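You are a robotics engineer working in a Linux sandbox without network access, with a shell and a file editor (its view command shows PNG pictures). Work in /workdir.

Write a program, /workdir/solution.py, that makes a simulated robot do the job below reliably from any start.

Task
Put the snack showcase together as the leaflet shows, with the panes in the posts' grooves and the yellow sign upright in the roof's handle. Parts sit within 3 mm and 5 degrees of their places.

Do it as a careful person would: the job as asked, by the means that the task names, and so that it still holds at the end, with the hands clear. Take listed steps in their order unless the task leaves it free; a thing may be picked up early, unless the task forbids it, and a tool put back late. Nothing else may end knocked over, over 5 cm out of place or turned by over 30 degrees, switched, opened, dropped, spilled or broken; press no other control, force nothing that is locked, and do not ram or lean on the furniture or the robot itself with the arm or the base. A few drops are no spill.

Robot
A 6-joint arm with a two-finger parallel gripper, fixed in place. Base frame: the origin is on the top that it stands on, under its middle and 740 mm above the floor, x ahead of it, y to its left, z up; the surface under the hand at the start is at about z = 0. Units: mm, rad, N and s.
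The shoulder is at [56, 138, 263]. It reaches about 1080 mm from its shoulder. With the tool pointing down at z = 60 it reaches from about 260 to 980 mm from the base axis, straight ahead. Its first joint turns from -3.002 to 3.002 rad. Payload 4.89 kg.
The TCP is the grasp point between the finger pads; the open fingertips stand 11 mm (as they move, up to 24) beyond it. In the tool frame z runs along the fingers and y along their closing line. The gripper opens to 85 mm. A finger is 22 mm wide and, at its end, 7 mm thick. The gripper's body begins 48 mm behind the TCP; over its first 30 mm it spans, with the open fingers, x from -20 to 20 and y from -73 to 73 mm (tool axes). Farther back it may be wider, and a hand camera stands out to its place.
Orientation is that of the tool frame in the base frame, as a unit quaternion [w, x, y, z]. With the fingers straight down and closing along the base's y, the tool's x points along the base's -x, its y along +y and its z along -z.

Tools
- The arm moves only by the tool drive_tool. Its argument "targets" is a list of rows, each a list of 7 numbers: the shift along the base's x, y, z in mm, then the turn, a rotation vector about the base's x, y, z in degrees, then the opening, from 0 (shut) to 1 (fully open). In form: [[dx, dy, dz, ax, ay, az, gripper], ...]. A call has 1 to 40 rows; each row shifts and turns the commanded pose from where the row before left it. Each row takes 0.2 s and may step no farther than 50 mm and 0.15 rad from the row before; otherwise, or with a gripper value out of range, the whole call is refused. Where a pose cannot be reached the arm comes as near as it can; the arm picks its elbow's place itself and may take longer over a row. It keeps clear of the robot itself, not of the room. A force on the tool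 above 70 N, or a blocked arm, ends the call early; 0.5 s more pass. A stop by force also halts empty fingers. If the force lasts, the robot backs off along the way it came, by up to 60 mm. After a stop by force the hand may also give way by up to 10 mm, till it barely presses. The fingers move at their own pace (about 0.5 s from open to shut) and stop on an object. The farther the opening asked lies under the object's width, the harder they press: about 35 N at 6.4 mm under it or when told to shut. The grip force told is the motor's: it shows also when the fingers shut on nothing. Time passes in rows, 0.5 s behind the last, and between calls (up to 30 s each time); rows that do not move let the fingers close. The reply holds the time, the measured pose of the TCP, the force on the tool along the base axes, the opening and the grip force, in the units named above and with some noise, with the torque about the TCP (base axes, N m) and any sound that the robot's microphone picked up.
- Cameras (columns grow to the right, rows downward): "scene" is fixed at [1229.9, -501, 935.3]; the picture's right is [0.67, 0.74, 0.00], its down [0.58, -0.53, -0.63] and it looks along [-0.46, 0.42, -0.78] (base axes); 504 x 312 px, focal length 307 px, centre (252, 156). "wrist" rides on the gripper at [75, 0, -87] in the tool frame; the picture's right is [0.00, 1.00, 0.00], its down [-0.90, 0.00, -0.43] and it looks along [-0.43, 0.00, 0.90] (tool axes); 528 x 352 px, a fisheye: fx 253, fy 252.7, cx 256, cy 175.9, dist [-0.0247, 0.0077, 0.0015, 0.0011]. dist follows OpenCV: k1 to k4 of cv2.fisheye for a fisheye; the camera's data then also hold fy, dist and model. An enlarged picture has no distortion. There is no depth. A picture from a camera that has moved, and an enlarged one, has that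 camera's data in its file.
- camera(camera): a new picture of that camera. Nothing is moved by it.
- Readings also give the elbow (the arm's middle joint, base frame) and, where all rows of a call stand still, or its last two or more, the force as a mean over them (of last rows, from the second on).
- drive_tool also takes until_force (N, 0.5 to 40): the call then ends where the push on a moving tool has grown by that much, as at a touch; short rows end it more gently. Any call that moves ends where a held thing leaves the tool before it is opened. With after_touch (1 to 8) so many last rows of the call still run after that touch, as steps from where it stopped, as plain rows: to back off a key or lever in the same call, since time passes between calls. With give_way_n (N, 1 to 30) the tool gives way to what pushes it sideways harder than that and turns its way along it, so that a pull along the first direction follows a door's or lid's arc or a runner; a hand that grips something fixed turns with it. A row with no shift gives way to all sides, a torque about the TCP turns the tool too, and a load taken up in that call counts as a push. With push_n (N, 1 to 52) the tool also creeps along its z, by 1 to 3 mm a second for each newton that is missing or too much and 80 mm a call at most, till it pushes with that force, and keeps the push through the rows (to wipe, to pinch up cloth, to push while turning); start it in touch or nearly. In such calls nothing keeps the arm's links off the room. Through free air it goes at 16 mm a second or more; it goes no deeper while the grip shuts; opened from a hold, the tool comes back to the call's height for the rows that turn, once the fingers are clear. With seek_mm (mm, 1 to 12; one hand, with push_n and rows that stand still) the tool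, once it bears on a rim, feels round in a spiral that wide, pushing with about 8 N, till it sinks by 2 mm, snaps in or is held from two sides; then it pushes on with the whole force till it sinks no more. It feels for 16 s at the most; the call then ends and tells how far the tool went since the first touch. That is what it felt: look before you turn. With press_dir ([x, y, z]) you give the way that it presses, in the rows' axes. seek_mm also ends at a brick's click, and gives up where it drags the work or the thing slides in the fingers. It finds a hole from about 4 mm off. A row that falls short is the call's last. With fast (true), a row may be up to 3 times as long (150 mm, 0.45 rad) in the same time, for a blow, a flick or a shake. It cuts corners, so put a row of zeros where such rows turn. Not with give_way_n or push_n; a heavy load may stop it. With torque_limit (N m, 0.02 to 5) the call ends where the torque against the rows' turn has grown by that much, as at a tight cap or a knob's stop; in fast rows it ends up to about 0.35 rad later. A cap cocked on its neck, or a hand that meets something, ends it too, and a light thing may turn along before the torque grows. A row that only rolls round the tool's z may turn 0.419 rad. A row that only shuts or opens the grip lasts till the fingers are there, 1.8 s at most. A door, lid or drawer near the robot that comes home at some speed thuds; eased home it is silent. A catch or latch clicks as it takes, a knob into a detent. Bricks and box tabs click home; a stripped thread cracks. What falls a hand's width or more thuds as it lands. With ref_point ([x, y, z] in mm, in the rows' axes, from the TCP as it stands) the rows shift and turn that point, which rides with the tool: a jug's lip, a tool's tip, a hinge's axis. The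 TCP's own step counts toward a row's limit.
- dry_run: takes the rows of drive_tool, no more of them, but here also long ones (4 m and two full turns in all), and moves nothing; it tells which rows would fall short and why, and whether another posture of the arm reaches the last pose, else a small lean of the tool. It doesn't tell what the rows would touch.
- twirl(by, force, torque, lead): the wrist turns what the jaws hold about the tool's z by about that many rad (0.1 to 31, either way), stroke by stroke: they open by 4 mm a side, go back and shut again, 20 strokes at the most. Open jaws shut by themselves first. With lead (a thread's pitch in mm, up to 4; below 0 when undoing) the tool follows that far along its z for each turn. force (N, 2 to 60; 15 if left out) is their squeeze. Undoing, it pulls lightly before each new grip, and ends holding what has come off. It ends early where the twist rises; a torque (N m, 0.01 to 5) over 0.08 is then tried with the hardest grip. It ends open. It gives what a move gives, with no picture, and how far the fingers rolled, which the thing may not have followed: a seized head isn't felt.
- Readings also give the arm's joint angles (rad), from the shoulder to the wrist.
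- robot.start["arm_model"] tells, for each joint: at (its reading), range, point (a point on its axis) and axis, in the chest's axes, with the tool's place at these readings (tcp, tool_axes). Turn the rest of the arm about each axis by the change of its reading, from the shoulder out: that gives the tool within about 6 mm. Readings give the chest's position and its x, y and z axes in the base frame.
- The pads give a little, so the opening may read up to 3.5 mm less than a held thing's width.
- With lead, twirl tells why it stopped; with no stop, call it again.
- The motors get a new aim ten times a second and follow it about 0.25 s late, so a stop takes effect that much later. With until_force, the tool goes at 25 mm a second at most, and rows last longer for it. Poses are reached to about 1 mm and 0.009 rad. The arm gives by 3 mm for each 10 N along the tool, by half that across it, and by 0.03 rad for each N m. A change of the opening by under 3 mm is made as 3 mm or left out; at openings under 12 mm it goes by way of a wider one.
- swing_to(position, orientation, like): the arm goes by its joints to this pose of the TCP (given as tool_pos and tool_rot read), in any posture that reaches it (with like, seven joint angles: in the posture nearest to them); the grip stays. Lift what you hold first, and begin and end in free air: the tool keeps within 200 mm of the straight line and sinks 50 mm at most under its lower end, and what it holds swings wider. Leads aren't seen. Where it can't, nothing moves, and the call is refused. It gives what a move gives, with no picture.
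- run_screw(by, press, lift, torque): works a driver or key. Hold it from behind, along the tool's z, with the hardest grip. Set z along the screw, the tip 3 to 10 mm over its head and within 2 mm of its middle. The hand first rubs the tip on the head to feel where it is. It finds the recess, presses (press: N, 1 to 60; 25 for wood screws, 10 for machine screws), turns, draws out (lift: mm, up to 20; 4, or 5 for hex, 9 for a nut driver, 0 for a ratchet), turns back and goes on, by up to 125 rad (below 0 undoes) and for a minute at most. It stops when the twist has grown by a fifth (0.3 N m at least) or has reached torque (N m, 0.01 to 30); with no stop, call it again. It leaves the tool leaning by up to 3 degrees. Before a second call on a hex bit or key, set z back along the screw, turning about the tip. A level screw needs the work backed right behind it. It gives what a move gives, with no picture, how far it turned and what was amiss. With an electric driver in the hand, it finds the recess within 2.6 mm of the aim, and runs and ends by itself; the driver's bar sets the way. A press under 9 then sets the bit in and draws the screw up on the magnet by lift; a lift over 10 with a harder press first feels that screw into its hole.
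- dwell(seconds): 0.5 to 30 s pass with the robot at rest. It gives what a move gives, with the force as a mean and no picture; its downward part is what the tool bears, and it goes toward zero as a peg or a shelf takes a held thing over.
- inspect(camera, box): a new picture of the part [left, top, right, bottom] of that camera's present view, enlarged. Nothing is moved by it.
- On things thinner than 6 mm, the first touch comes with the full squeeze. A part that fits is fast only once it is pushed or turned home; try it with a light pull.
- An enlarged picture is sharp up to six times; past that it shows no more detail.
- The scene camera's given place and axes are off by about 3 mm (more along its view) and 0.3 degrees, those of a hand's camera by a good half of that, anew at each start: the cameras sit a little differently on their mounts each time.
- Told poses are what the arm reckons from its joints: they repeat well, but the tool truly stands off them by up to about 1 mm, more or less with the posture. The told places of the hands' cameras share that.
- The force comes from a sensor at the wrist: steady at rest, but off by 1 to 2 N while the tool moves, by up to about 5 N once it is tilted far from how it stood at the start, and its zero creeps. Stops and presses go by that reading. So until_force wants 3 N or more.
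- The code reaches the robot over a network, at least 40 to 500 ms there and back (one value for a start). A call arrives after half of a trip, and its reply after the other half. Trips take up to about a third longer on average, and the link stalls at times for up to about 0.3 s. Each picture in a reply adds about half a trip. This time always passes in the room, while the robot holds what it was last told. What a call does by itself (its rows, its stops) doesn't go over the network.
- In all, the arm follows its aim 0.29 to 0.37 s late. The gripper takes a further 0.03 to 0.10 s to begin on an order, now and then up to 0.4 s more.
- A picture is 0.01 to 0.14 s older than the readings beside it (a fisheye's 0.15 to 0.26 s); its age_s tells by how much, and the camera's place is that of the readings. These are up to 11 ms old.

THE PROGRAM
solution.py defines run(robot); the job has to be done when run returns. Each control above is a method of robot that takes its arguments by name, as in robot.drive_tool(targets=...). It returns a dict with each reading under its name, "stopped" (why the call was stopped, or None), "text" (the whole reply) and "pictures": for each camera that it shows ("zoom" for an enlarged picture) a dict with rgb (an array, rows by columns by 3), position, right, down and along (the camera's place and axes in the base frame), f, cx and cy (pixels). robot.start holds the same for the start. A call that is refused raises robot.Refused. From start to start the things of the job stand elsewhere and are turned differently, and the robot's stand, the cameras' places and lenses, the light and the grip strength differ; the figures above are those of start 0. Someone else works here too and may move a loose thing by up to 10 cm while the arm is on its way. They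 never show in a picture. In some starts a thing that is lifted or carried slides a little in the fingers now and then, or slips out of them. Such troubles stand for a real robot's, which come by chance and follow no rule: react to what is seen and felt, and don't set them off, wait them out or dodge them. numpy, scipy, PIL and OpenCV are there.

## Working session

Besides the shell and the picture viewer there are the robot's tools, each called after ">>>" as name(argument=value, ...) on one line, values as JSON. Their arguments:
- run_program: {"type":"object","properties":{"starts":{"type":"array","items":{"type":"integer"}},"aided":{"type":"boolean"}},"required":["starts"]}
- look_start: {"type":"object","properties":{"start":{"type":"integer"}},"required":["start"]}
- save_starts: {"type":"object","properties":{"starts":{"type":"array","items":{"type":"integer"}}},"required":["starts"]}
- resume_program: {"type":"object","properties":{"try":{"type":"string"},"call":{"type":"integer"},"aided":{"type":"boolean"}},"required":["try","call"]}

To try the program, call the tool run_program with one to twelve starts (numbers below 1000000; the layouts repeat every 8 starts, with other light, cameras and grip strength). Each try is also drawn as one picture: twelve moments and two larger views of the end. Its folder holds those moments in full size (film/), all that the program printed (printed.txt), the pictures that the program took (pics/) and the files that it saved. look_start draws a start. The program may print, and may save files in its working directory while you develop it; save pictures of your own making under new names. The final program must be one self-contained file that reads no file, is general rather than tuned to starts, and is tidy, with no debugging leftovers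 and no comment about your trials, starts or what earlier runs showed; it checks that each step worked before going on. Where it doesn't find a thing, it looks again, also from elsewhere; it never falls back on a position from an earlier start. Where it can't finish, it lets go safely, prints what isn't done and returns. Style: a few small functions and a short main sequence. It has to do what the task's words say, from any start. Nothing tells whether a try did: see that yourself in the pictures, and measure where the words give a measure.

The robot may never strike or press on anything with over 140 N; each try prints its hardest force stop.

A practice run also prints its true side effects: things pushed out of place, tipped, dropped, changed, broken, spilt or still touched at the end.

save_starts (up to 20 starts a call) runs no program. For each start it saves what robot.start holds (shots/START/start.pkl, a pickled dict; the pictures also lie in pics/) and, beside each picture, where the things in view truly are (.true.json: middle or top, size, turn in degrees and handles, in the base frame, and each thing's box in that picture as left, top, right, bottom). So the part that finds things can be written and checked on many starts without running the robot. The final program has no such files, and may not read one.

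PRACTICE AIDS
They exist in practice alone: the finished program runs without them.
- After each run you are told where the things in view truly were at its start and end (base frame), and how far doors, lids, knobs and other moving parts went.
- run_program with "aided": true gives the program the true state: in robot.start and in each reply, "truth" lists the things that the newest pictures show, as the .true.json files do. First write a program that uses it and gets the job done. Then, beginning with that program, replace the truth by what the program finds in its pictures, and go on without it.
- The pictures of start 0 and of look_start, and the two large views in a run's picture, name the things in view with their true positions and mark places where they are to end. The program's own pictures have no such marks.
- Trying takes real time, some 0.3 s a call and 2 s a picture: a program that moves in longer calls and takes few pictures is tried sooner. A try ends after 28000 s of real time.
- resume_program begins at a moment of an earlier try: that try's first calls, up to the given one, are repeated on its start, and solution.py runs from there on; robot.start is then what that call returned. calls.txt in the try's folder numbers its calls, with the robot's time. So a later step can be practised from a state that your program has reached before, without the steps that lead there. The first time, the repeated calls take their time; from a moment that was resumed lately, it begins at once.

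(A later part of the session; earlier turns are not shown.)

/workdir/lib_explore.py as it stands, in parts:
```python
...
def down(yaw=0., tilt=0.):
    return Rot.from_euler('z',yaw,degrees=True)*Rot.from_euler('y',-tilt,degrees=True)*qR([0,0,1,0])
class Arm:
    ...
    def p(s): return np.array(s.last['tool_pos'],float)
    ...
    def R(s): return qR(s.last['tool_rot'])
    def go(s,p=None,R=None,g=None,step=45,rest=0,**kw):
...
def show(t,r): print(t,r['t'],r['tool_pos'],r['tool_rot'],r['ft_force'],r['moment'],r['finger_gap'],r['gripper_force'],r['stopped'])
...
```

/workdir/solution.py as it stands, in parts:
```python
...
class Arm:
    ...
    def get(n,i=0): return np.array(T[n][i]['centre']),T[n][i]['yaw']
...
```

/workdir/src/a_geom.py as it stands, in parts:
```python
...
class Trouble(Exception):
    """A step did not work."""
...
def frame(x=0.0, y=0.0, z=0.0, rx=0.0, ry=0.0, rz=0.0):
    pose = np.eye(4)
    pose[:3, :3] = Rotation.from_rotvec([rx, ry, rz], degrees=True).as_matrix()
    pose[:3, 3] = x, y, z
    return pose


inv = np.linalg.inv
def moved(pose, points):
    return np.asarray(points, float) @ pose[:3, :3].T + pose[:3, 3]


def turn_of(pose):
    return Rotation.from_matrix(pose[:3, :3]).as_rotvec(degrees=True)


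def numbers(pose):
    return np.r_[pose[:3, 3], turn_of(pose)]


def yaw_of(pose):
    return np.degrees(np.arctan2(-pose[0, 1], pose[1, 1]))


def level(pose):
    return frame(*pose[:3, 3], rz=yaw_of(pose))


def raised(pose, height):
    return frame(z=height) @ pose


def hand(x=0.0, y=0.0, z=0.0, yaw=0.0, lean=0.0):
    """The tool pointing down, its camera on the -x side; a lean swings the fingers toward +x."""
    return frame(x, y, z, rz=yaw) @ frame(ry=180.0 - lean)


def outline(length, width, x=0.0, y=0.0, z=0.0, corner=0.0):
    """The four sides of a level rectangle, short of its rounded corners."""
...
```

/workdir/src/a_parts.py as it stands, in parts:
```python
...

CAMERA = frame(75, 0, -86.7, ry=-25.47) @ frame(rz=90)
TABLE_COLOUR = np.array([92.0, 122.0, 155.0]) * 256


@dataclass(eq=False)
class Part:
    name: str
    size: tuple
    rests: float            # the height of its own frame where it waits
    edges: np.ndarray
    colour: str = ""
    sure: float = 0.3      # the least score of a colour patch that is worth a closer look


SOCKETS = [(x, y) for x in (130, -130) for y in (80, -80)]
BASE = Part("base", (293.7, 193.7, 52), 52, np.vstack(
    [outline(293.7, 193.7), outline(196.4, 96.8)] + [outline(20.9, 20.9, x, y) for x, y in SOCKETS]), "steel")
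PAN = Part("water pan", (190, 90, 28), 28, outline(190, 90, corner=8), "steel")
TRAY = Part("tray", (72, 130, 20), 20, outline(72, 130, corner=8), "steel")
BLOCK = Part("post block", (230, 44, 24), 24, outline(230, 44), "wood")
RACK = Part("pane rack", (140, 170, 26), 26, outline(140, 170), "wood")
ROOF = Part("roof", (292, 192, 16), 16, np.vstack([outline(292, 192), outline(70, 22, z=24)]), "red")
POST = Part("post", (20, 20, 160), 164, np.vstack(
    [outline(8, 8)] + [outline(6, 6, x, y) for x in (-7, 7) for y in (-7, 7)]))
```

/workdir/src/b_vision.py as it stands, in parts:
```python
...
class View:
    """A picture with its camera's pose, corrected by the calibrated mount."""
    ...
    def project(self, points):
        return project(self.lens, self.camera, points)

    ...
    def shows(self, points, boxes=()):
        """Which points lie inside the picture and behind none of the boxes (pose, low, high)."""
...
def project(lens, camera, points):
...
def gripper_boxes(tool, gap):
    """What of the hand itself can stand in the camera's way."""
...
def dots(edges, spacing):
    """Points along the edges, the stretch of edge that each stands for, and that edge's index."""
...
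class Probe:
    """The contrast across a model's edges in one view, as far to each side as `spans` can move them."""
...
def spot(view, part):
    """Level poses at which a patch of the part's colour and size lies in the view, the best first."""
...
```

```bash
cd /workdir; cat lib_explore.py > solution.py; cat >> solution.py <<'EOF'
def run(robot):
    a=Arm(robot); np.set_printoptions(precision=2,suppress=True)
    a.go([730,-190,260],down(0,0),rest=3)
    cmd=a.p.copy(); R0=a.R
    def mv(d,n=1,rest=0):
        d=np.array(d,float); cmd[:]+=d*n
        a.last=robot.drive_tool(targets=[[*d,0,0,0,1]]*n+[[0,0,0,0,0,0,1]]*rest)
        tip=a.p+a.R.apply([0,0,150])-cmd-R0.apply([0,0,150])
        print(d,n,rest,'err',a.p-cmd,'rot',np.degrees((a.R*R0.inv()).as_rotvec()),'tip',tip,a.last['ft_force'],round(a.last['t'],1))
    mv([0,0,0]);mv([0,0,0]);mv([0,0,-10],3);mv([0,0,0])
    for i in range(3): mv([0,0,-2])
    for i in range(3): mv([0,.3,-2])
    for i in range(3): mv([0,-.3,-2])
    for i in range(3): mv([.3,0,-2])
    for i in range(3): mv([-.3,0,-2])
    for i in range(3): mv([0,.3,0])
    for i in range(3): mv([0,-.3,0])
    for i in range(3): mv([.3,0,0])
    for i in range(3): mv([-.3,0,0])
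    mv([0,0,5]);mv([0,0,-5]);mv([0,0,5]);mv([0,0,-5]); mv([0,0,-1],10)
    a.go([600,-190,120],down(0,0),g=0,rest=3); show('pre',a.last)
    r=robot.drive_tool(targets=[[0,0,-4,0,0,0,0]]*8); show('near',r)
    r=robot.drive_tool(targets=[[0,0,-1,0,0,0,0]]*25,until_force=3); show('touch',r); print(r['text'])
    r=robot.drive_tool(targets=[[0,0,0,0,0,0,0]]*3); show('still',r)
    r=robot.drive_tool(targets=[[0,0,10,0,0,0,0]]*1); show('up',r)
    r=robot.drive_tool(targets=[[0,0,-5,0,0,0,0]]*5,until_force=3); show('touch',r)
    r=robot.drive_tool(targets=[[0,0,0,0,0,0,0]]*3); show('still',r)
    r=robot.drive_tool(targets=[[0,0,10,0,0,0,0]]*1); show('up',r)
EOF
```

```text
(no output)
```

>>> run_program(starts=[1])

```text
start 1: the program ran to its end; ended at 59 s after 45 calls; force stops 0; side effects: none; picture: runs/007_start1/film.png
truly, at the start (base frame, mm): showcase base middle [599.0, -116.0, 29.0], turned 2.0 degrees; water pan middle [268.0, -2.0, 14.0], turned 15.0 degrees; snack tray middle [811.0, -232.0, 10.0], turned 6.0 degrees; snack tray middle [917.0, -243.0, 10.0], turned -5.0 degrees; snack tray middle [1079.0, -191.0, 10.0], turned 19.0 degrees; corner post middle [475.0, 49.0, 84.0], turned 1.0 degrees; corner post middle [535.0, 50.0, 84.0], turned 1.0 degrees; corner post middle [595.0, 51.0, 84.0], turned 1.0 degrees; corner post middle [655.0, 53.0, 84.0], turned 1.0 degrees; short pane middle [890.0, -72.0, 70.0], turned -3.0 degrees; short pane middle [892.0, -39.0, 70.0], turned -3.0 degrees; long pane middle [894.0, -6.0, 70.0], turned -3.0 degrees; long pane middle [896.0, 27.0, 70.0], turned -3.0 degrees; showcase roof middle [261.0, -189.0, 20.0], turned 2.0 degrees; snack sign middle [888.0, -107.0, 36.0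], turned -3.0 degrees; leaflet middle [376.0, 244.0, 133.0], turned -2.0 degrees
truly, at the end (base frame, mm): showcase base middle [599.0, -116.0, 29.0], turned 2.0 degrees; water pan middle [268.0, -2.0, 14.0], turned 15.0 degrees; snack tray middle [811.0, -232.0, 10.0], turned 6.0 degrees; snack tray middle [917.0, -243.0, 10.0], turned -5.0 degrees; snack tray middle [1079.0, -191.0, 10.0], turned 19.0 degrees; corner post middle [475.0, 49.0, 84.0], turned 1.0 degrees; corner post middle [535.0, 50.0, 84.0], turned 1.0 degrees; corner post middle [595.0, 51.0, 84.0], turned 1.0 degrees; corner post middle [655.0, 53.0, 84.0], turned 1.0 degrees; short pane middle [890.0, -72.0, 70.0], turned -3.0 degrees; short pane middle [892.0, -39.0, 70.0], turned -3.0 degrees; long pane middle [894.0, -6.0, 70.0], turned -3.0 degrees; long pane middle [896.0, 27.0, 70.0], turned -3.0 degrees; showcase roof middle [261.0, -189.0, 20.0], turned 2.0 degrees; snack sign middle [888.0, -107.0, 36.0], turned -3.0 degrees; post block middle [565.0, 51.0, 12.0], turned 1.0 degrees
[0.5 0.2 0.1] [-0.2, -0.6, 1.2] 34.0
[-0.3  0.   0. ] 1 0 err [0.8 0.2 0.1] rot [0. 0. 0.] tip [0.8 0.2 0.1] [-0.1, -0.3, 1.0] 35.0
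[-0.3  0.   0. ] 1 0 err [1.1 0.2 0.1] rot [0. 0. 0.] tip [1.1 0.2 0.1] [-0.2, -0.4, 1.0] 36.1
[-0.3  0.   0. ] 1 0 err [1.4 0.2 0.1] rot [0. 0. 0.] tip [1.4 0.2 0.1] [-0.4, -0.4, 1.3] 37.1
[0. 0. 5.] 1 0 err [1.4 0.2 0.2] rot [0. 0. 0.] tip [1.4 0.2 0.2] [-0.6, -0.2, 0.0] 38.2
[ 0.  0. -5.] 1 0 err [ 1.   0.1 -0.1] rot [0.11 0.   0.  ] tip [ 1.   0.4 -0.1] [-0.3, -0.3, 1.1] 39.2
[0. 0. 5.] 1 0 err [ 0.8 -0.1  0.3] rot [0. 0. 0.] tip [ 0.8 -0.1  0.3] [-0.1, -0.3, 0.0] 40.3
[ 0.  0. -5.] 1 0 err [0.7 0.1 0.3] rot [0.11 0.   0.  ] tip [0.7 0.4 0.3] [-1.0, -0.5, 1.3] 41.3
[ 0.  0. -1.] 10 0 err [ 0.8 -0.1 -0.1] rot [0. 0. 0.] tip [ 0.8 -0.1 -0.1] [-1.0, 0.0, 1.2] 44.2
pre 46.4 [600.4, -190.3, 120.9] [0.0, 0.0, 1.0, 0.0] [0.7, -0.1, 0.8] [0.02, 0.1, 0.0] 0.0 20.8 None
near 48.9 [600.2, -190.2, 88.6] [0.0, 0.0, 1.0, 0.001] [-0.8, -0.5, 1.2] [0.05, -0.1, 0.0] 0.0 20.8 None
touch 52.6 [600.3, -190.3, 75.9] [0.0, 0.0, 1.0, 0.001] [-0.8, -1.1, 2.0] [0.17, -0.1, 0.0] 0.0 22.0 stopped in row 15: the force on the tool changed by as much as was asked; the commanded pose now lies on the row's line, as far along as the tool got
t: 52.6
tool_pos: [600.3, -190.3, 75.9]
tool_rot: [0.0, 0.0, 1.0, 0.001]
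ft_force: [-0.8, -1.1, 2.0]
moment: [0.17, -0.1, 0.0]
finger_gap: 0.0
gripper_force: 22.0
joint angles: [-0.576, 0.538, 0.0, 1.946, 2.484, 1.571, -0.576]
elbow: [245.9, -112.0, 628.0]
joints allow a turn about the tool's z of: [3.491, -2.443]
chest position: [0.1, -0.0, 262.9]
chest axes: [[1.0, 0.0, 0.0], [0.0, 1.0, 0.0], [0.0, 0.0, 1.0]]
stopped in row 15: the force on the tool changed by as much as was asked; the commanded pose now lies on the row's line, as far along as the tool got
still 54.1 [600.3, -190.3, 75.9] [0.0, 0.0, 1.0, 0.001] [-0.9, -1.0, 1.5] [0.15, -0.12, 0.0] 0.0 22.7 None
up 55.1 [600.1, -190.4, 85.4] [0.0, 0.0, 1.0, 0.0] [-0.4, -0.8, 0.6] [0.1, -0.05, -0.02] 0.0 20.4 None
touch 56.6 [600.1, -190.2, 75.9] [0.0, 0.0, 1.0, 0.001] [-1.0, -0.3, 1.9] [0.02, -0.15, 0.0] 0.0 22.5 stopped in row 4: the force on the tool changed by as much as was asked; the commanded pose now lies on the row's line, as far along as the tool got
still 58.1 [600.1, -190.2, 75.9] [0.0, 0.0, 1.0, 0.001] [-0.7, -0.4, 1.5] [0.05, -0.11, 0.0] 0.0 22.2 None
up 59.1 [599.8, -190.2, 85.7] [0.0, 0.0, 1.0, 0.0] [-0.1, 0.1, 0.3] [-0.02, -0.01, -0.01] 0.0 20.4 None
```

```bash
cd /workdir; D=$(ls -d runs/* | tail -1); head -30 $D/printed.txt | cut -c1-150
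```

```text
[0. 0. 0.] 1 0 err [0.  0.1 0. ] rot [0. 0. 0.] tip [0.  0.1 0. ] [-0.5, -0.5, 0.0] 5.2
[0. 0. 0.] 1 0 err [-0.1  0.   0. ] rot [0. 0. 0.] tip [-0.1  0.   0. ] [-0.5, -0.4, 0.1] 6.3
[  0.   0. -10.] 3 0 err [ 0.5 -0.1  0.3] rot [0.11 0.   0.  ] tip [0.5 0.2 0.3] [-0.4, -0.6, 1.0] 7.7
[0. 0. 0.] 1 0 err [0.6 0.  0.4] rot [0. 0. 0.] tip [0.6 0.  0.4] [-0.5, -0.3, 1.0] 8.9
[ 0.  0. -2.] 1 0 err [0.6 0.2 0.4] rot [0.11 0.   0.  ] tip [0.6 0.5 0.4] [-0.5, -0.7, 0.6] 9.9
[ 0.  0. -2.] 1 0 err [0.4 0.  0.4] rot [0.11 0.   0.  ] tip [0.4 0.3 0.4] [-0.6, -0.7, 0.9] 11.0
[ 0.  0. -2.] 1 0 err [0.4 0.1 0.2] rot [0. 0. 0.] tip [0.4 0.1 0.2] [-1.2, -0.3, 0.7] 12.0
[ 0.   0.3 -2. ] 1 0 err [0.5 0.1 0.1] rot [0. 0. 0.] tip [0.5 0.1 0.1] [-1.1, 0.1, 0.9] 13.1
[ 0.   0.3 -2. ] 1 0 err [ 0.4 -0.3  0.1] rot [0. 0. 0.] tip [ 0.4 -0.3  0.1] [-0.2, -0.5, 1.7] 14.1
[ 0.   0.3 -2. ] 1 0 err [ 1.3 -0.2 -0.1] rot [0. 0. 0.] tip [ 1.3 -0.2 -0.1] [-0.9, -0.1, 1.4] 15.2
[ 0.  -0.3 -2. ] 1 0 err [ 0.7 -0.2  0.2] rot [0.11 0.   0.  ] tip [0.7 0.1 0.2] [-0.3, 0.0, 0.6] 16.2
[ 0.  -0.3 -2. ] 1 0 err [0.9 0.3 0. ] rot [0.11 0.   0.  ] tip [0.9 0.6 0. ] [-0.5, 0.5, 0.8] 17.2
[ 0.  -0.3 -2. ] 1 0 err [0.9 0.6 0. ] rot [0. 0. 0.] tip [0.9 0.6 0. ] [-0.8, -0.2, 1.1] 18.3
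[ 0.3  0.  -2. ] 1 0 err [0.9 0.1 0.2] rot [0. 0. 0.] tip [0.9 0.1 0.2] [-0.2, 0.2, 0.3] 19.3
[ 0.3  0.  -2. ] 1 0 err [0.4 0.3 0.4] rot [0. 0. 0.] tip [0.4 0.3 0.4] [-0.3, -0.6, 1.0] 20.4
[ 0.3  0.  -2. ] 1 0 err [0.4 0.2 0.2] rot [0. 0. 0.] tip [0.4 0.2 0.2] [-0.6, -0.6, 0.9] 21.4
[-0.3  0.  -2. ] 1 0 err [ 0.6  0.3 -0.1] rot [0. 0. 0.] tip [ 0.6  0.3 -0.1] [0.1, -1.2, 0.9] 22.4
[-0.3  0.  -2. ] 1 0 err [0.9 0.5 0.1] rot [0.11 0.   0.  ] tip [0.9 0.8 0.1] [0.3, -0.9, 1.3] 23.5
[-0.3  0.  -2. ] 1 0 err [ 0.5 -0.1 -0.1] rot [0.11 0.   0.  ] tip [ 0.5  0.2 -0.1] [0.1, 0.1, 1.3] 24.5
[0.  0.3 0. ] 1 0 err [ 0.6 -0.2  0.2] rot [0. 0. 0.] tip [ 0.6 -0.2  0.2] [0.1, 0.1, 1.4] 25.6
[0.  0.3 0. ] 1 0 err [ 0.6 -0.5  0.2] rot [0. 0. 0.] tip [ 0.6 -0.5  0.2] [0.2, 0.2, 1.3] 26.6
[0.  0.3 0. ] 1 0 err [0.8 0.5 0.2] rot [0. 0. 0.] tip [0.8 0.5 0.2] [-0.1, -0.5, 1.2] 27.6
[ 0.  -0.3  0. ] 1 0 err [0.8 0.6 0.1] rot [0. 0. 0.] tip [0.8 0.6 0.1] [-0.2, -0.2, 1.0] 28.7
[ 0.  -0.3  0. ] 1 0 err [0.8 0.9 0.1] rot [0. 0. 0.] tip [0.8 0.9 0.1] [-0.2, -0.4, 1.2] 29.8
[ 0.  -0.3  0. ] 1 0 err [1.4 0.1 0.1] rot [0. 0. 0.] tip [1.4 0.1 0.1] [-0.2, -0.3, 1.2] 30.9
[0.3 0.  0. ] 1 0 err [1.1 0.2 0.1] rot [0. 0. 0.] tip [1.1 0.2 0.1] [-0.3, -0.5, 1.2] 31.9
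[0.3 0.  0. ] 1 0 err [0.8 0.2 0.1] rot [0. 0. 0.] tip [0.8 0.2 0.1] [-0.4, -0.4, 1.3] 33.0
[0.3 0.  0. ] 1 0 err [0.5 0.2 0.1] rot [0. 0. 0.] tip [0.5 0.2 0.1] [-0.2, -0.6, 1.2] 34.0
[-0.3  0.   0. ] 1 0 err [0.8 0.2 0.1] rot [0. 0. 0.] tip [0.8 0.2 0.1] [-0.1, -0.3, 1.0] 35.0
[-0.3  0.   0. ] 1 0 err [1.1 0.2 0.1] rot [0. 0. 0.] tip [1.1 0.2 0.1] [-0.2, -0.4, 1.0] 36.1
```

```bash
cd /workdir
python3 - <<'EOF'
s=open('/workdir/src/a_parts.py').read()
s=s[:s.index('CAMERA =')]+'''CAMERA = frame(75, 0, -86.7, ry=-25.47) @ frame(rz=90)
FULL_GAP = 85.3
LONGEST_STRETCH = 806.0                  # from shoulder to wrist, with the elbow still a little bent
PLATE_FRONT, PLATE_SIDE = 150.0, -215.0  # the robot's own foot plate overhangs the table up to here


@dataclass(eq=False)
class Part:
    name: str
    size: tuple
    rests: float                # the height of its own frame where it waits
    edges: np.ndarray
    colour: str = ""
    sure: float = 0.45          # the least score of a colour patch that is worth a closer look
    grasp: np.ndarray = None    # the tool's pose in the part's frame
    pinch: float = 0.0          # its thickness between the pads
    gap: float = FULL_GAP       # the opening with which the fingers come and go


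def upright(xs, ys, top, bottom):
    return np.array([[(x, y, top), (x, y, bottom)] for x in xs for y in ys], float)


def sheet(name, length, thickness, height, lean, depth):
    """A pane or the sign, standing in the rack."""
    edges = np.vstack([outline(length, thickness), upright((-length / 2, length / 2), [0], 0, 20 - height)])
    return Part(name, (length, thickness, height), height + 6, edges,
                grasp=hand(z=-depth, lean=lean), pinch=thickness, gap=16)


SOCKETS = [(x, y) for x in (130, -130) for y in (80, -80)]
POST_TOP = np.vstack([outline(8, 8)] + [outline(6, 6, x, y) for x in (-7, 7) for y in (-7, 7)])
POST_FACE = np.vstack([upright([-10], (-10, 10), -40, -160),
                       [[(-10, side * 3, -160), (-10, side * 10, -160)] for side in (-1, 1)]])
FINGERS = np.array([edge for y in (-42.6, 42.6) for edge in (
    [(-11, y, -24), (-11, y, 6)], [(-8, y, 10.4), (8, y, 10.4)], [(11, y * 1.02, 10.4), (11, y * 1.16, 10.4)])])

BASE = Part("base", (293.7, 193.7, 52), 52, np.vstack(
    [outline(293.7, 193.7), outline(196.4, 96.8)] + [outline(20.9, 20.9, x, y) for x, y in SOCKETS]), "steel")
BLOCK = Part("post block", (230, 44, 24), 24, outline(230, 44), "wood")
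RACK = Part("pane rack", (140, 170, 26), 26, outline(140, 170), "wood")
PAN = Part("water pan", (190, 90, 28), 28, outline(189, 89, corner=8), "steel",
           grasp=hand(5, 0, 3, lean=-20), pinch=3, gap=30)
TRAY = Part("tray", (72, 130, 20), 20, outline(71, 129, corner=8), "steel", 0.55,
            grasp=hand(0, 64.3, 8), pinch=1.5, gap=22)
POST = Part("post", (20, 20, 160), 164, POST_TOP, grasp=hand(z=-11), pinch=20, gap=40)
SHORT_PANE = sheet("short pane", 150, 4, 127, 20, 5)
LONG_PANE = sheet("long pane", 250, 4, 127, 20, 5)
SIGN = sheet("sign", 130, 3, 60, 20, 0)
ROOF = Part("roof", (292, 192, 16), 16, np.vstack([outline(292, 192), outline(70, 22, z=24)]), "red",
            grasp=hand(4, 0, 29, lean=-20), pinch=22, gap=46)


'''
open('/workdir/src/a_parts.py','w').write(s)
EOF
cat > src/c_arm.py <<'EOF'
# ---------------------------------------------------------------- the arm

class Arm:
    """Moves the tool to absolute poses and takes calibrated pictures."""

    def __init__(self, robot):
        self.robot, self.mount, self.opening = robot, np.eye(4), 1.0
        self.held, self.hold = None, None    # the part in the fingers and its pose in the tool's frame
        self.lens = robot.start["pictures"]["wrist"]
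        self.read(robot.start)

    def read(self, reply):
        w, x, y, z = reply["tool_rot"]
        self.tool = frame(*reply["tool_pos"], *Rotation.from_quat([x, y, z, w]).as_rotvec(degrees=True))
        self.force, self.moment = np.array(reply["ft_force"]), np.array(reply["moment"])
        self.gap, self.stopped = reply["finger_gap"], reply["stopped"]

    def send(self, rows, **options):
        """Runs the rows; tells whether all of them ran."""
        for first in range(0, len(rows), 40):
            targets = [[*map(float, row), self.opening] for row in rows[first:first + 40]]
            self.read(self.robot.drive_tool(targets=targets, **options))
            if self.stopped:
                return False
        return True

    def rows_to(self, poses, step):
        rows, start = [], self.tool
        for end in poses:
            yaws = yaw_of(start), yaw_of(end)
            tilts = [turn_of(frame(rz=-yaw) @ pose @ inv(hand())) for yaw, pose in zip(yaws, (start, end))]
            angle = np.hypot(yaws[1] - yaws[0], np.linalg.norm(tilts[1] - tilts[0]))
            count = max(np.linalg.norm(end[:3, 3] - start[:3, 3]) / step, angle / min(7.5, step / 4), 1e-3)
            count, last = int(np.ceil(count * 1.15)), start
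            for k in np.arange(1, count + 1) / count:
                share = 0.7 * k + 0.3 * k * k * (3 - 2 * k)
                place, yaw, tilt = (a + (b - a) * share for a, b in ((start[:3, 3], end[:3, 3]), yaws, tilts))
                pose = frame(*place, rz=yaw) @ frame(0, 0, 0, *tilt) @ hand()
                rows.append([*(pose[:3, 3] - last[:3, 3]), *turn_of(pose @ inv(last))])
                last = pose
            start = end
        return rows

    def go(self, *poses, step=45.0, rest=0):
        """Through free air, by way of each pose."""
        if not self.send(self.rows_to(poses, step) + [[0] * 6] * rest):
            raise Trouble(f"the arm was stopped ({self.stopped})")
        if np.linalg.norm(self.tool[:3, 3] - poses[-1][:3, 3]) > 8:
            raise Trouble("the arm fell short")

    def feel(self, *poses, force=5.0, step=4.0):
        """Slowly by way of each pose; tells whether the tool touched something first."""
        return not self.send(self.rows_to(poses, step), until_force=force)

    def settle(self, pose, point=(0, 0, 0), within=0.3):
        """Brings this point of the tool exactly to its place; a short run-up frees sticking joints."""
        for _ in range(6):
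            if np.linalg.norm((moved(pose, point) - moved(self.tool, point))[:2]) < within \
                    and abs(pose[2, 3] - self.tool[2, 3]) < 1.5:
                return
            self.go(frame(2, 2, 3) @ pose, pose, step=12, rest=1)

    def grip(self, gap):
        self.opening = float(gap / FULL_GAP)
        self.send([[0] * 6] * 2)

    def look(self, points=None, margin=12):
        """A wrist picture, enlarged round these points if any are given."""
        if points is None:
            picture = self.robot.camera(camera="wrist")["pictures"]["wrist"]
        else:
            pixels = project(self.lens, self.tool @ CAMERA @ self.mount, np.reshape(points, (-1, 3)))
            limit = np.array(self.lens["rgb"].shape[1::-1]) - 1
            low = np.clip(pixels.min(0) - margin, 0, limit - 60)
            high = np.clip(pixels.max(0) + margin, low + 40, limit)
            box = [int(value) for value in (*low, *high)]
            picture = self.robot.inspect(camera="wrist", box=box)["pictures"]["zoom"]
        view = View(picture, self.mount)
        self.tool, view.hidden = view.tool, gripper_boxes(view.tool, self.gap)
        return view


def stretch(tool):
    """The distance from shoulder to wrist that this pose of the tool takes."""
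    x, y, z = moved(tool, (0, 0, -242)) - (60, 0, 263)
    heading = np.arctan2(y, x) - np.arcsin(min(127 / np.hypot(x, y), 1))
    ahead = np.array([np.cos(heading), np.sin(heading), 0])
    link = np.cross(tool[:3, 2], (-ahead[1], ahead[0], 0))
    return np.linalg.norm(ahead * (ahead @ (x, y, z)) + (0, 0, z) - 100 * link / np.linalg.norm(link))


def in_reach(tool):
    """The pose itself, or the nearest one toward the robot that it can take."""
    while stretch(tool) > LONGEST_STRETCH:
        tool = frame(*(-3 * tool[:2, 3] / np.linalg.norm(tool[:2, 3]))) @ tool
    return tool


def travel(arm, tool, height, step=45.0):
    """Up, across with the TCP at this height at least, and down to the pose."""
    way = [tool]
    if np.linalg.norm(tool[:2, 3] - arm.tool[:2, 3]) > 25 or abs(yaw_of(tool) - yaw_of(arm.tool)) > 15:
        way = [in_reach(raised(pose, height - pose[2, 3])) for pose in (arm.tool, tool) if pose[2, 3] < height] + way
    arm.go(*way, step=step, rest=2)


EOF
cat > src/d_job.py <<'EOF'
# ---------------------------------------------------------------- finding things

LOOKOUTS = [hand(400, -100, 430, lean=-15), hand(640, -100, 430), hand(860, -100, 430, lean=10)]


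def viewpoint(pose, distance, yaw, lean=0.0, slant=14.0):
    """The tool's pose from which the camera sees the pose's origin clear of the fingers."""
    tool = hand(yaw=yaw, lean=lean)
    ray = (tool @ frame(ry=-slant))[:3, 2]
    return in_reach(frame(*(pose[:3, 3] - distance * ray - moved(tool, CAMERA[:3, 3]))) @ tool)


def candidates(views, part):
    found = []
    for view in views:
        for score, pose in spot(view, part):
            try:
                found.append((score + fit([view], part.edges, pose, (16, 16, 0, 0, 0, 6))[1], pose))
            except Trouble:
                continue
    return [pose for score, pose in sorted(found, key=lambda pair: -pair[0])]


def measure(arm, part, pose, spans=(18, 18, 0, 0, 0, 7), slack=(0, 0, 1.5, 0.3, 0.3, 0), **options):
    view = arm.look(moved(pose, part.edges), margin=25)
    return fit([view], part.edges, pose, spans, np.array(slack), **options)


def calibrate(arm, base):
    """Finds how the camera sits on its mount, from the fingers and from the base seen from three sides."""
    sights = []
    for yaw in (90, 0, -90):
        travel(arm, viewpoint(base, 360 if yaw == 0 else 300, yaw_of(base) + yaw), 260)
        view = arm.look(moved(base, BASE.edges))
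        sights.append((view, BASE.edges, fit([view], BASE.edges, base, (9, 9, 7, 0, 0, 2))[0]))
    travel(arm, viewpoint(base, 260, yaw_of(base) - 90, slant=30), 200)
    view = arm.look(moved(arm.tool, FINGERS))
    view.hidden = []
    sights.append((view, FINGERS, fit([view], FINGERS, view.tool, (4, 4, 7, 0, 0, 0), 0.5, spacing=1.5)[0]))
    probes = [Probe(view, edges, pose, np.zeros(6), spacing=5 if edges is BASE.edges else 0.8)
              for view, edges, pose in sights]
    peaks = [probe.peaks(1.5) for probe in probes]

    def misfit(x):
        parts = [x[:3] / 4, x[3:6] / 0.4, x[9:11] / 0.1, [x[8] / 0.2]]
        for probe, (offsets, found) in zip(probes, peaks):
            probe.view.camera = probe.view.told @ frame(*x[:6])
            pose = probe.view.tool if probe is probes[-1] else base @ frame(*x[6:])
            parts.append((probe.offsets(pose) - offsets)[found] * (0.5 if probe is probes[-1] else 1))
        return np.concatenate(parts)

    best = least_squares(misfit, np.zeros(12), loss="soft_l1", f_scale=0.3)
    print("mount", best.x, np.median(np.abs(best.fun)))
    arm.mount = frame(*best.x[:6])
    return level(base @ frame(*best.x[6:]))


def grab(arm, part, pose, grasp):
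    tool = pose @ grasp
    arm.grip(part.gap)
    arm.settle(raised(tool, 32))
    if arm.feel(tool, force=8, step=5):
        raise Trouble("touched")
    arm.grip(0)
    show(arm, "grab " + part.name)
    arm.held, arm.hold = part, inv(grasp)
    off = inv(arm.tool) @ pose @ grasp
    arm.hold = frame(off[0, 3], 0, off[2, 3], ry=turn_of(off)[1]) @ inv(grasp)


def let_go(arm, lift=45):
    arm.grip(arm.held.gap)
    arm.held = None
    arm.go(raised(arm.tool, lift), step=15)


def lower(arm, target, start, force=5):
    tool = target @ inv(arm.hold)
    arm.settle(raised(tool, start), moved(arm.hold, (0, 0, -arm.held.size[2])))
    show(arm, "hover")
    touched = arm.feel(raised(tool, -5), force=force)
    print("lower", arm.held.name, touched, numbers(inv(target) @ arm.tool @ arm.hold))
    show(arm, "down")
    return (arm.tool @ arm.hold)[2, 3] - target[2, 3]


def run(robot):
    arm = Arm(robot)
    views = []
    for tool in LOOKOUTS:
        arm.go(tool, rest=1)
        views.append(arm.look())
    base = calibrate(arm, candidates(views, BASE)[0])
    print("base", numbers(base))
    yaw = yaw_of(base)

    pan = candidates(views, PAN)[0]
    travel(arm, viewpoint(pan, 250, yaw_of(pan), -20, 22), 230)
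    pan, _ = measure(arm, PAN, pan)
    grab(arm, PAN, level(pan), PAN.grasp)
    out = max(0, PLATE_FRONT + 15 - moved(pan, outline(190, 90))[..., 0].min())
    arm.go(raised(arm.tool, 25), frame(out, 0, 25) @ arm.tool, step=15)
    target = base @ frame(z=-2)
    travel(arm, raised(target @ inv(arm.hold), 50), 225, 35)
    snapshot(arm)
    lower(arm, target, 36)
    let_go(arm)
    travel(arm, viewpoint(base, 300, yaw), 0)
    arm.look(moved(base, BASE.edges))

    trays = []
    for pose in candidates(views[2:], TRAY)[:3]:
        trays.append(pose)
    trays.sort(key=lambda p: p[0, 3])
    for k, (tray, x) in enumerate(zip(trays, (0, -77, 77))):
        if stretch(tray @ TRAY.grasp) > LONGEST_STRETCH:
            way = trays[k - 1][:3, 3] - tray[:3, 3]
            heading = np.clip(np.degrees(np.arctan2(-way[1], -way[0])), 2, 40) - 180
            hook = frame(*moved(tray, (-12, 0, -14))) @ hand(yaw=heading, lean=-40) @ frame(11, 0, -24)
            print("hook", numbers(hook), stretch(hook))
            arm.grip(0)
            travel(arm, raised(hook, 40), 200)
            snapshot(arm)
            print(arm.feel(hook), arm.feel(frame(*way) @ frame(-15) @ hook, force=15, step=5))
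            show(arm, "hooked")
            arm.go(frame(8) @ arm.tool, frame(8, 0, 60) @ arm.tool, step=15)
            arm.grip(FULL_GAP)
            travel(arm, LOOKOUTS[2], 300)
            tray = candidates([arm.look()], TRAY)[0]
        arm.grip(FULL_GAP)
        travel(arm, viewpoint(tray, 240, yaw_of(tray)), 200)
        tray, _ = measure(arm, TRAY, tray)
        grab(arm, TRAY, level(tray), TRAY.grasp)
        arm.go(raised(arm.tool, 30), step=15)
        target = base @ frame(x, 0, 20)
        travel(arm, raised(target @ inv(arm.hold), 30), 200, 35)
        snapshot(arm)
        lower(arm, target, 12)
        let_go(arm)
    arm.grip(FULL_GAP)
    travel(arm, viewpoint(base, 300, yaw), 0)
    arm.look(moved(base, BASE.edges))

    block = candidates(views, BLOCK)[0]
    for x, socket in zip((90, 30, -30, -90), SOCKETS):
        post = block @ frame(x, 0, 140)
        arm.grip(POST.gap)
        travel(arm, raised(post @ POST.grasp, 60), 230)
        post, _ = measure(arm, POST, post, (14, 14, 0, 0, 0, 5), (0, 0, 1, 0, 0, 0), spacing=1.5)
        grab(arm, POST, level(post), POST.grasp)
        arm.go(raised(arm.tool, 40), step=12)
        target = base @ frame(*socket, 128)
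        travel(arm, raised(target @ inv(arm.hold), 42), 345, 35)
        arm.look(moved(arm.tool @ arm.hold, np.vstack([POST_TOP, POST_FACE])))
        lower(arm, target, 36)
        let_go(arm)
    rack = candidates(views, RACK)[0]
    travel(arm, viewpoint(rack, 380, yaw_of(rack), 10), 300)
    arm.look(moved(rack, RACK.edges), 60)
EOF
cat > src/z_debug.py <<'EOF'


# ---- development only
import pickle as _pickle, os as _os
np.set_printoptions(precision=2, suppress=True, linewidth=200)
_n = [0]
def show(arm, text):
    print(text, numbers(arm.tool)[:3], "F", arm.force, "M", arm.moment, "gap", arm.gap, (arm.stopped or "")[:60])
def snapshot(arm):
    arm.look()
_fit = fit
def fit(views, edges, pose, spans, *a, **k):
    out = _fit(views, edges, pose, spans, *a, **k)
    if views[0].camera[2, 3] < 490 or "dist" not in views[0].lens:
        _n[0] += 1
        print(f"  fit{_n[0]} n={len(edges)}", out[0][:3, 3], turn_of(inv(level(out[0])) @ out[0])[:2], round(yaw_of(out[0]), 2), "d", numbers(inv(pose) @ out[0]), f"sup {out[1]:.2f}")
        ims = []
        for v in views:
            im = cv2.resize(np.ascontiguousarray(v.lens["rgb"][:, :, ::-1]), None, fx=1.5, fy=1.5, interpolation=cv2.INTER_CUBIC)
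            P = moved(out[0], dots(edges, k.get("spacing", 5.0))[0]); P = P[v.shows(P, k.get("boxes", ()))]
            for u in v.project(P):
                cv2.circle(im, tuple(int(round(c * 16)) for c in ((u + .5) * 1.5 - .5)), 16, (255, 0, 255), -1, cv2.LINE_AA, 4)
            ims.append(cv2.copyMakeBorder(im, 0, max(0, 792 - im.shape[0]), 0, 0, cv2.BORDER_CONSTANT))
        cv2.imwrite(f"fit{_n[0]:03d}.jpg", np.hstack(ims))
    return out
EOF
cat > build.sh <<'EOF'
#!/bin/bash
cd /workdir; cat src/a_geom.py src/a_parts.py src/b_vision.py src/c_arm.py src/d_job.py > solution.py
[ "$1" = final ] || cat src/z_debug.py >> solution.py
[ -n "$2" ] && cat $2 >> solution.py
python3 -m py_compile solution.py
EOF
chmod +x build.sh; ./build.sh; python3 - <<'EOF'
exec(open('/workdir/solution.py').read())
print(stretch(hand(567.5,150.3,295.6)), np.linalg.norm(np.array([471.6,20.1,274.6])-[55.6,137.9,0]-np.array([-0.0318, 0.9995, 0.0])*((np.array([471.6,20.1,274.6])-[55.6,137.9,0])@[-0.0318, 0.9995, 0.0])))
for l,x in ((0,1000),(10,1000),(20,1000),(20,1040),(30,1040),(30,1080),(40,1080)): print(l,x,stretch(hand(x,-240,20,0,l)))
print(numbers(viewpoint(frame(600,0,52),300,0)))
EOF
```

```text
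496.64601542061104 495.16167297487596
0 1000 861.8066936943936
10 1000 822.3352281209144
20 1000 787.622059609588
20 1040 826.6033733743847
30 1040 798.4198142418786
30 1080 837.3717371262292
40 1080 817.4648048842183
[602.42   0.   256.39   0.   180.     0.  ]
```

```bash
cd /workdir && ls && cat build.sh && cat src/a_geom.py src/a_parts.py
```

```text
__pycache__
build.sh
dev.py
devtools.py
lib_explore.py
mont.py
pics
runs
shots
solution.py
src
start0
tmp
#!/bin/bash
cd /workdir; cat src/a_geom.py src/a_parts.py src/b_vision.py src/c_arm.py src/d_job.py > solution.py
[ "$1" = final ] || cat src/z_debug.py >> solution.py
[ -n "$2" ] && cat $2 >> solution.py
python3 -m py_compile solution.py
"""Builds the snack showcase in the leaflet's order: pan, trays, posts, panes, roof, sign.

Poses are 4x4 matrices in the robot's base frame (mm, degrees). A part's own frame lies in the
middle of its top, x along its length and z up.
"""
import itertools
from dataclasses import dataclass

import cv2
import numpy as np
from scipy.ndimage import gaussian_filter1d, maximum_filter1d
from scipy.optimize import least_squares
from scipy.spatial.transform import Rotation


class Trouble(Exception):
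    """A step did not work."""


# ---------------------------------------------------------------- poses

def frame(x=0.0, y=0.0, z=0.0, rx=0.0, ry=0.0, rz=0.0):
    pose = np.eye(4)
    pose[:3, :3] = Rotation.from_rotvec([rx, ry, rz], degrees=True).as_matrix()
    pose[:3, 3] = x, y, z
    return pose


inv = np.linalg.inv


def moved(pose, points):
    return np.asarray(points, float) @ pose[:3, :3].T + pose[:3, 3]


def turn_of(pose):
    return Rotation.from_matrix(pose[:3, :3]).as_rotvec(degrees=True)


def numbers(pose):
    return np.r_[pose[:3, 3], turn_of(pose)]


def yaw_of(pose):
    return np.degrees(np.arctan2(-pose[0, 1], pose[1, 1]))


def level(pose):
    return frame(*pose[:3, 3], rz=yaw_of(pose))


def raised(pose, height):
    return frame(z=height) @ pose


def hand(x=0.0, y=0.0, z=0.0, yaw=0.0, lean=0.0):
    """The tool pointing down, its camera on the -x side; a lean swings the fingers toward +x."""
    return frame(x, y, z, rz=yaw) @ frame(ry=180.0 - lean)


def outline(length, width, x=0.0, y=0.0, z=0.0, corner=0.0):
    """The four sides of a level rectangle, short of its rounded corners."""
    a, b = length / 2, width / 2
    sides = [[(-a + corner, s * b, 0), (a - corner, s * b, 0)] for s in (-1, 1)]
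    sides += [[(s * a, -b + corner, 0), (s * a, b - corner, 0)] for s in (-1, 1)]
    return np.array(sides) + (x, y, z)


# ---------------------------------------------------------------- the robot and the parts

CAMERA = frame(75, 0, -86.7, ry=-25.47) @ frame(rz=90)
FULL_GAP = 85.3
LONGEST_STRETCH = 806.0                  # from shoulder to wrist, with the elbow still a little bent
PLATE_FRONT, PLATE_SIDE = 150.0, -215.0  # the robot's own foot plate overhangs the table up to here


@dataclass(eq=False)
class Part:
    name: str
    size: tuple
    rests: float                # the height of its own frame where it waits
    edges: np.ndarray
    colour: str = ""
    sure: float = 0.45          # the least score of a colour patch that is worth a closer look
    grasp: np.ndarray = None    # the tool's pose in the part's frame
    pinch: float = 0.0          # its thickness between the pads
    gap: float = FULL_GAP       # the opening with which the fingers come and go


def upright(xs, ys, top, bottom):
    return np.array([[(x, y, top), (x, y, bottom)] for x in xs for y in ys], float)


def sheet(name, length, thickness, height, lean, depth):
    """A pane or the sign, standing in the rack."""
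    edges = np.vstack([outline(length, thickness), upright((-length / 2, length / 2), [0], 0, 20 - height)])
    return Part(name, (length, thickness, height), height + 6, edges,
                grasp=hand(z=-depth, lean=lean), pinch=thickness, gap=16)


SOCKETS = [(x, y) for x in (130, -130) for y in (80, -80)]
POST_TOP = np.vstack([outline(8, 8)] + [outline(6, 6, x, y) for x in (-7, 7) for y in (-7, 7)])
POST_FACE = np.vstack([upright([-10], (-10, 10), -40, -160),
                       [[(-10, side * 3, -160), (-10, side * 10, -160)] for side in (-1, 1)]])
FINGERS = np.array([edge for y in (-42.6, 42.6) for edge in (
    [(-11, y, -24), (-11, y, 6)], [(-8, y, 10.4), (8, y, 10.4)], [(11, y * 1.02, 10.4), (11, y * 1.16, 10.4)])])

BASE = Part("base", (293.7, 193.7, 52), 52, np.vstack(
    [outline(293.7, 193.7), outline(196.4, 96.8)] + [outline(20.9, 20.9, x, y) for x, y in SOCKETS]), "steel")
BLOCK = Part("post block", (230, 44, 24), 24, outline(230, 44), "wood")
RACK = Part("pane rack", (140, 170, 26), 26, outline(140, 170), "wood")
PAN = Part("water pan", (190, 90, 28), 28, outline(189, 89, corner=8), "steel",
           grasp=hand(5, 0, 3, lean=-20), pinch=3, gap=30)
TRAY = Part("tray", (72, 130, 20), 20, outline(71, 129, corner=8), "steel", 0.55,
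            grasp=hand(0, 64.3, 8), pinch=1.5, gap=22)
POST = Part("post", (20, 20, 160), 164, POST_TOP, grasp=hand(z=-11), pinch=20, gap=40)
SHORT_PANE = sheet("short pane", 150, 4, 127, 20, 5)
LONG_PANE = sheet("long pane", 250, 4, 127, 20, 5)
SIGN = sheet("sign", 130, 3, 60, 20, 0)
ROOF = Part("roof", (292, 192, 16), 16, np.vstack([outline(292, 192), outline(70, 22, z=24)]), "red",
            grasp=hand(4, 0, 29, lean=-20), pinch=22, gap=46)
```

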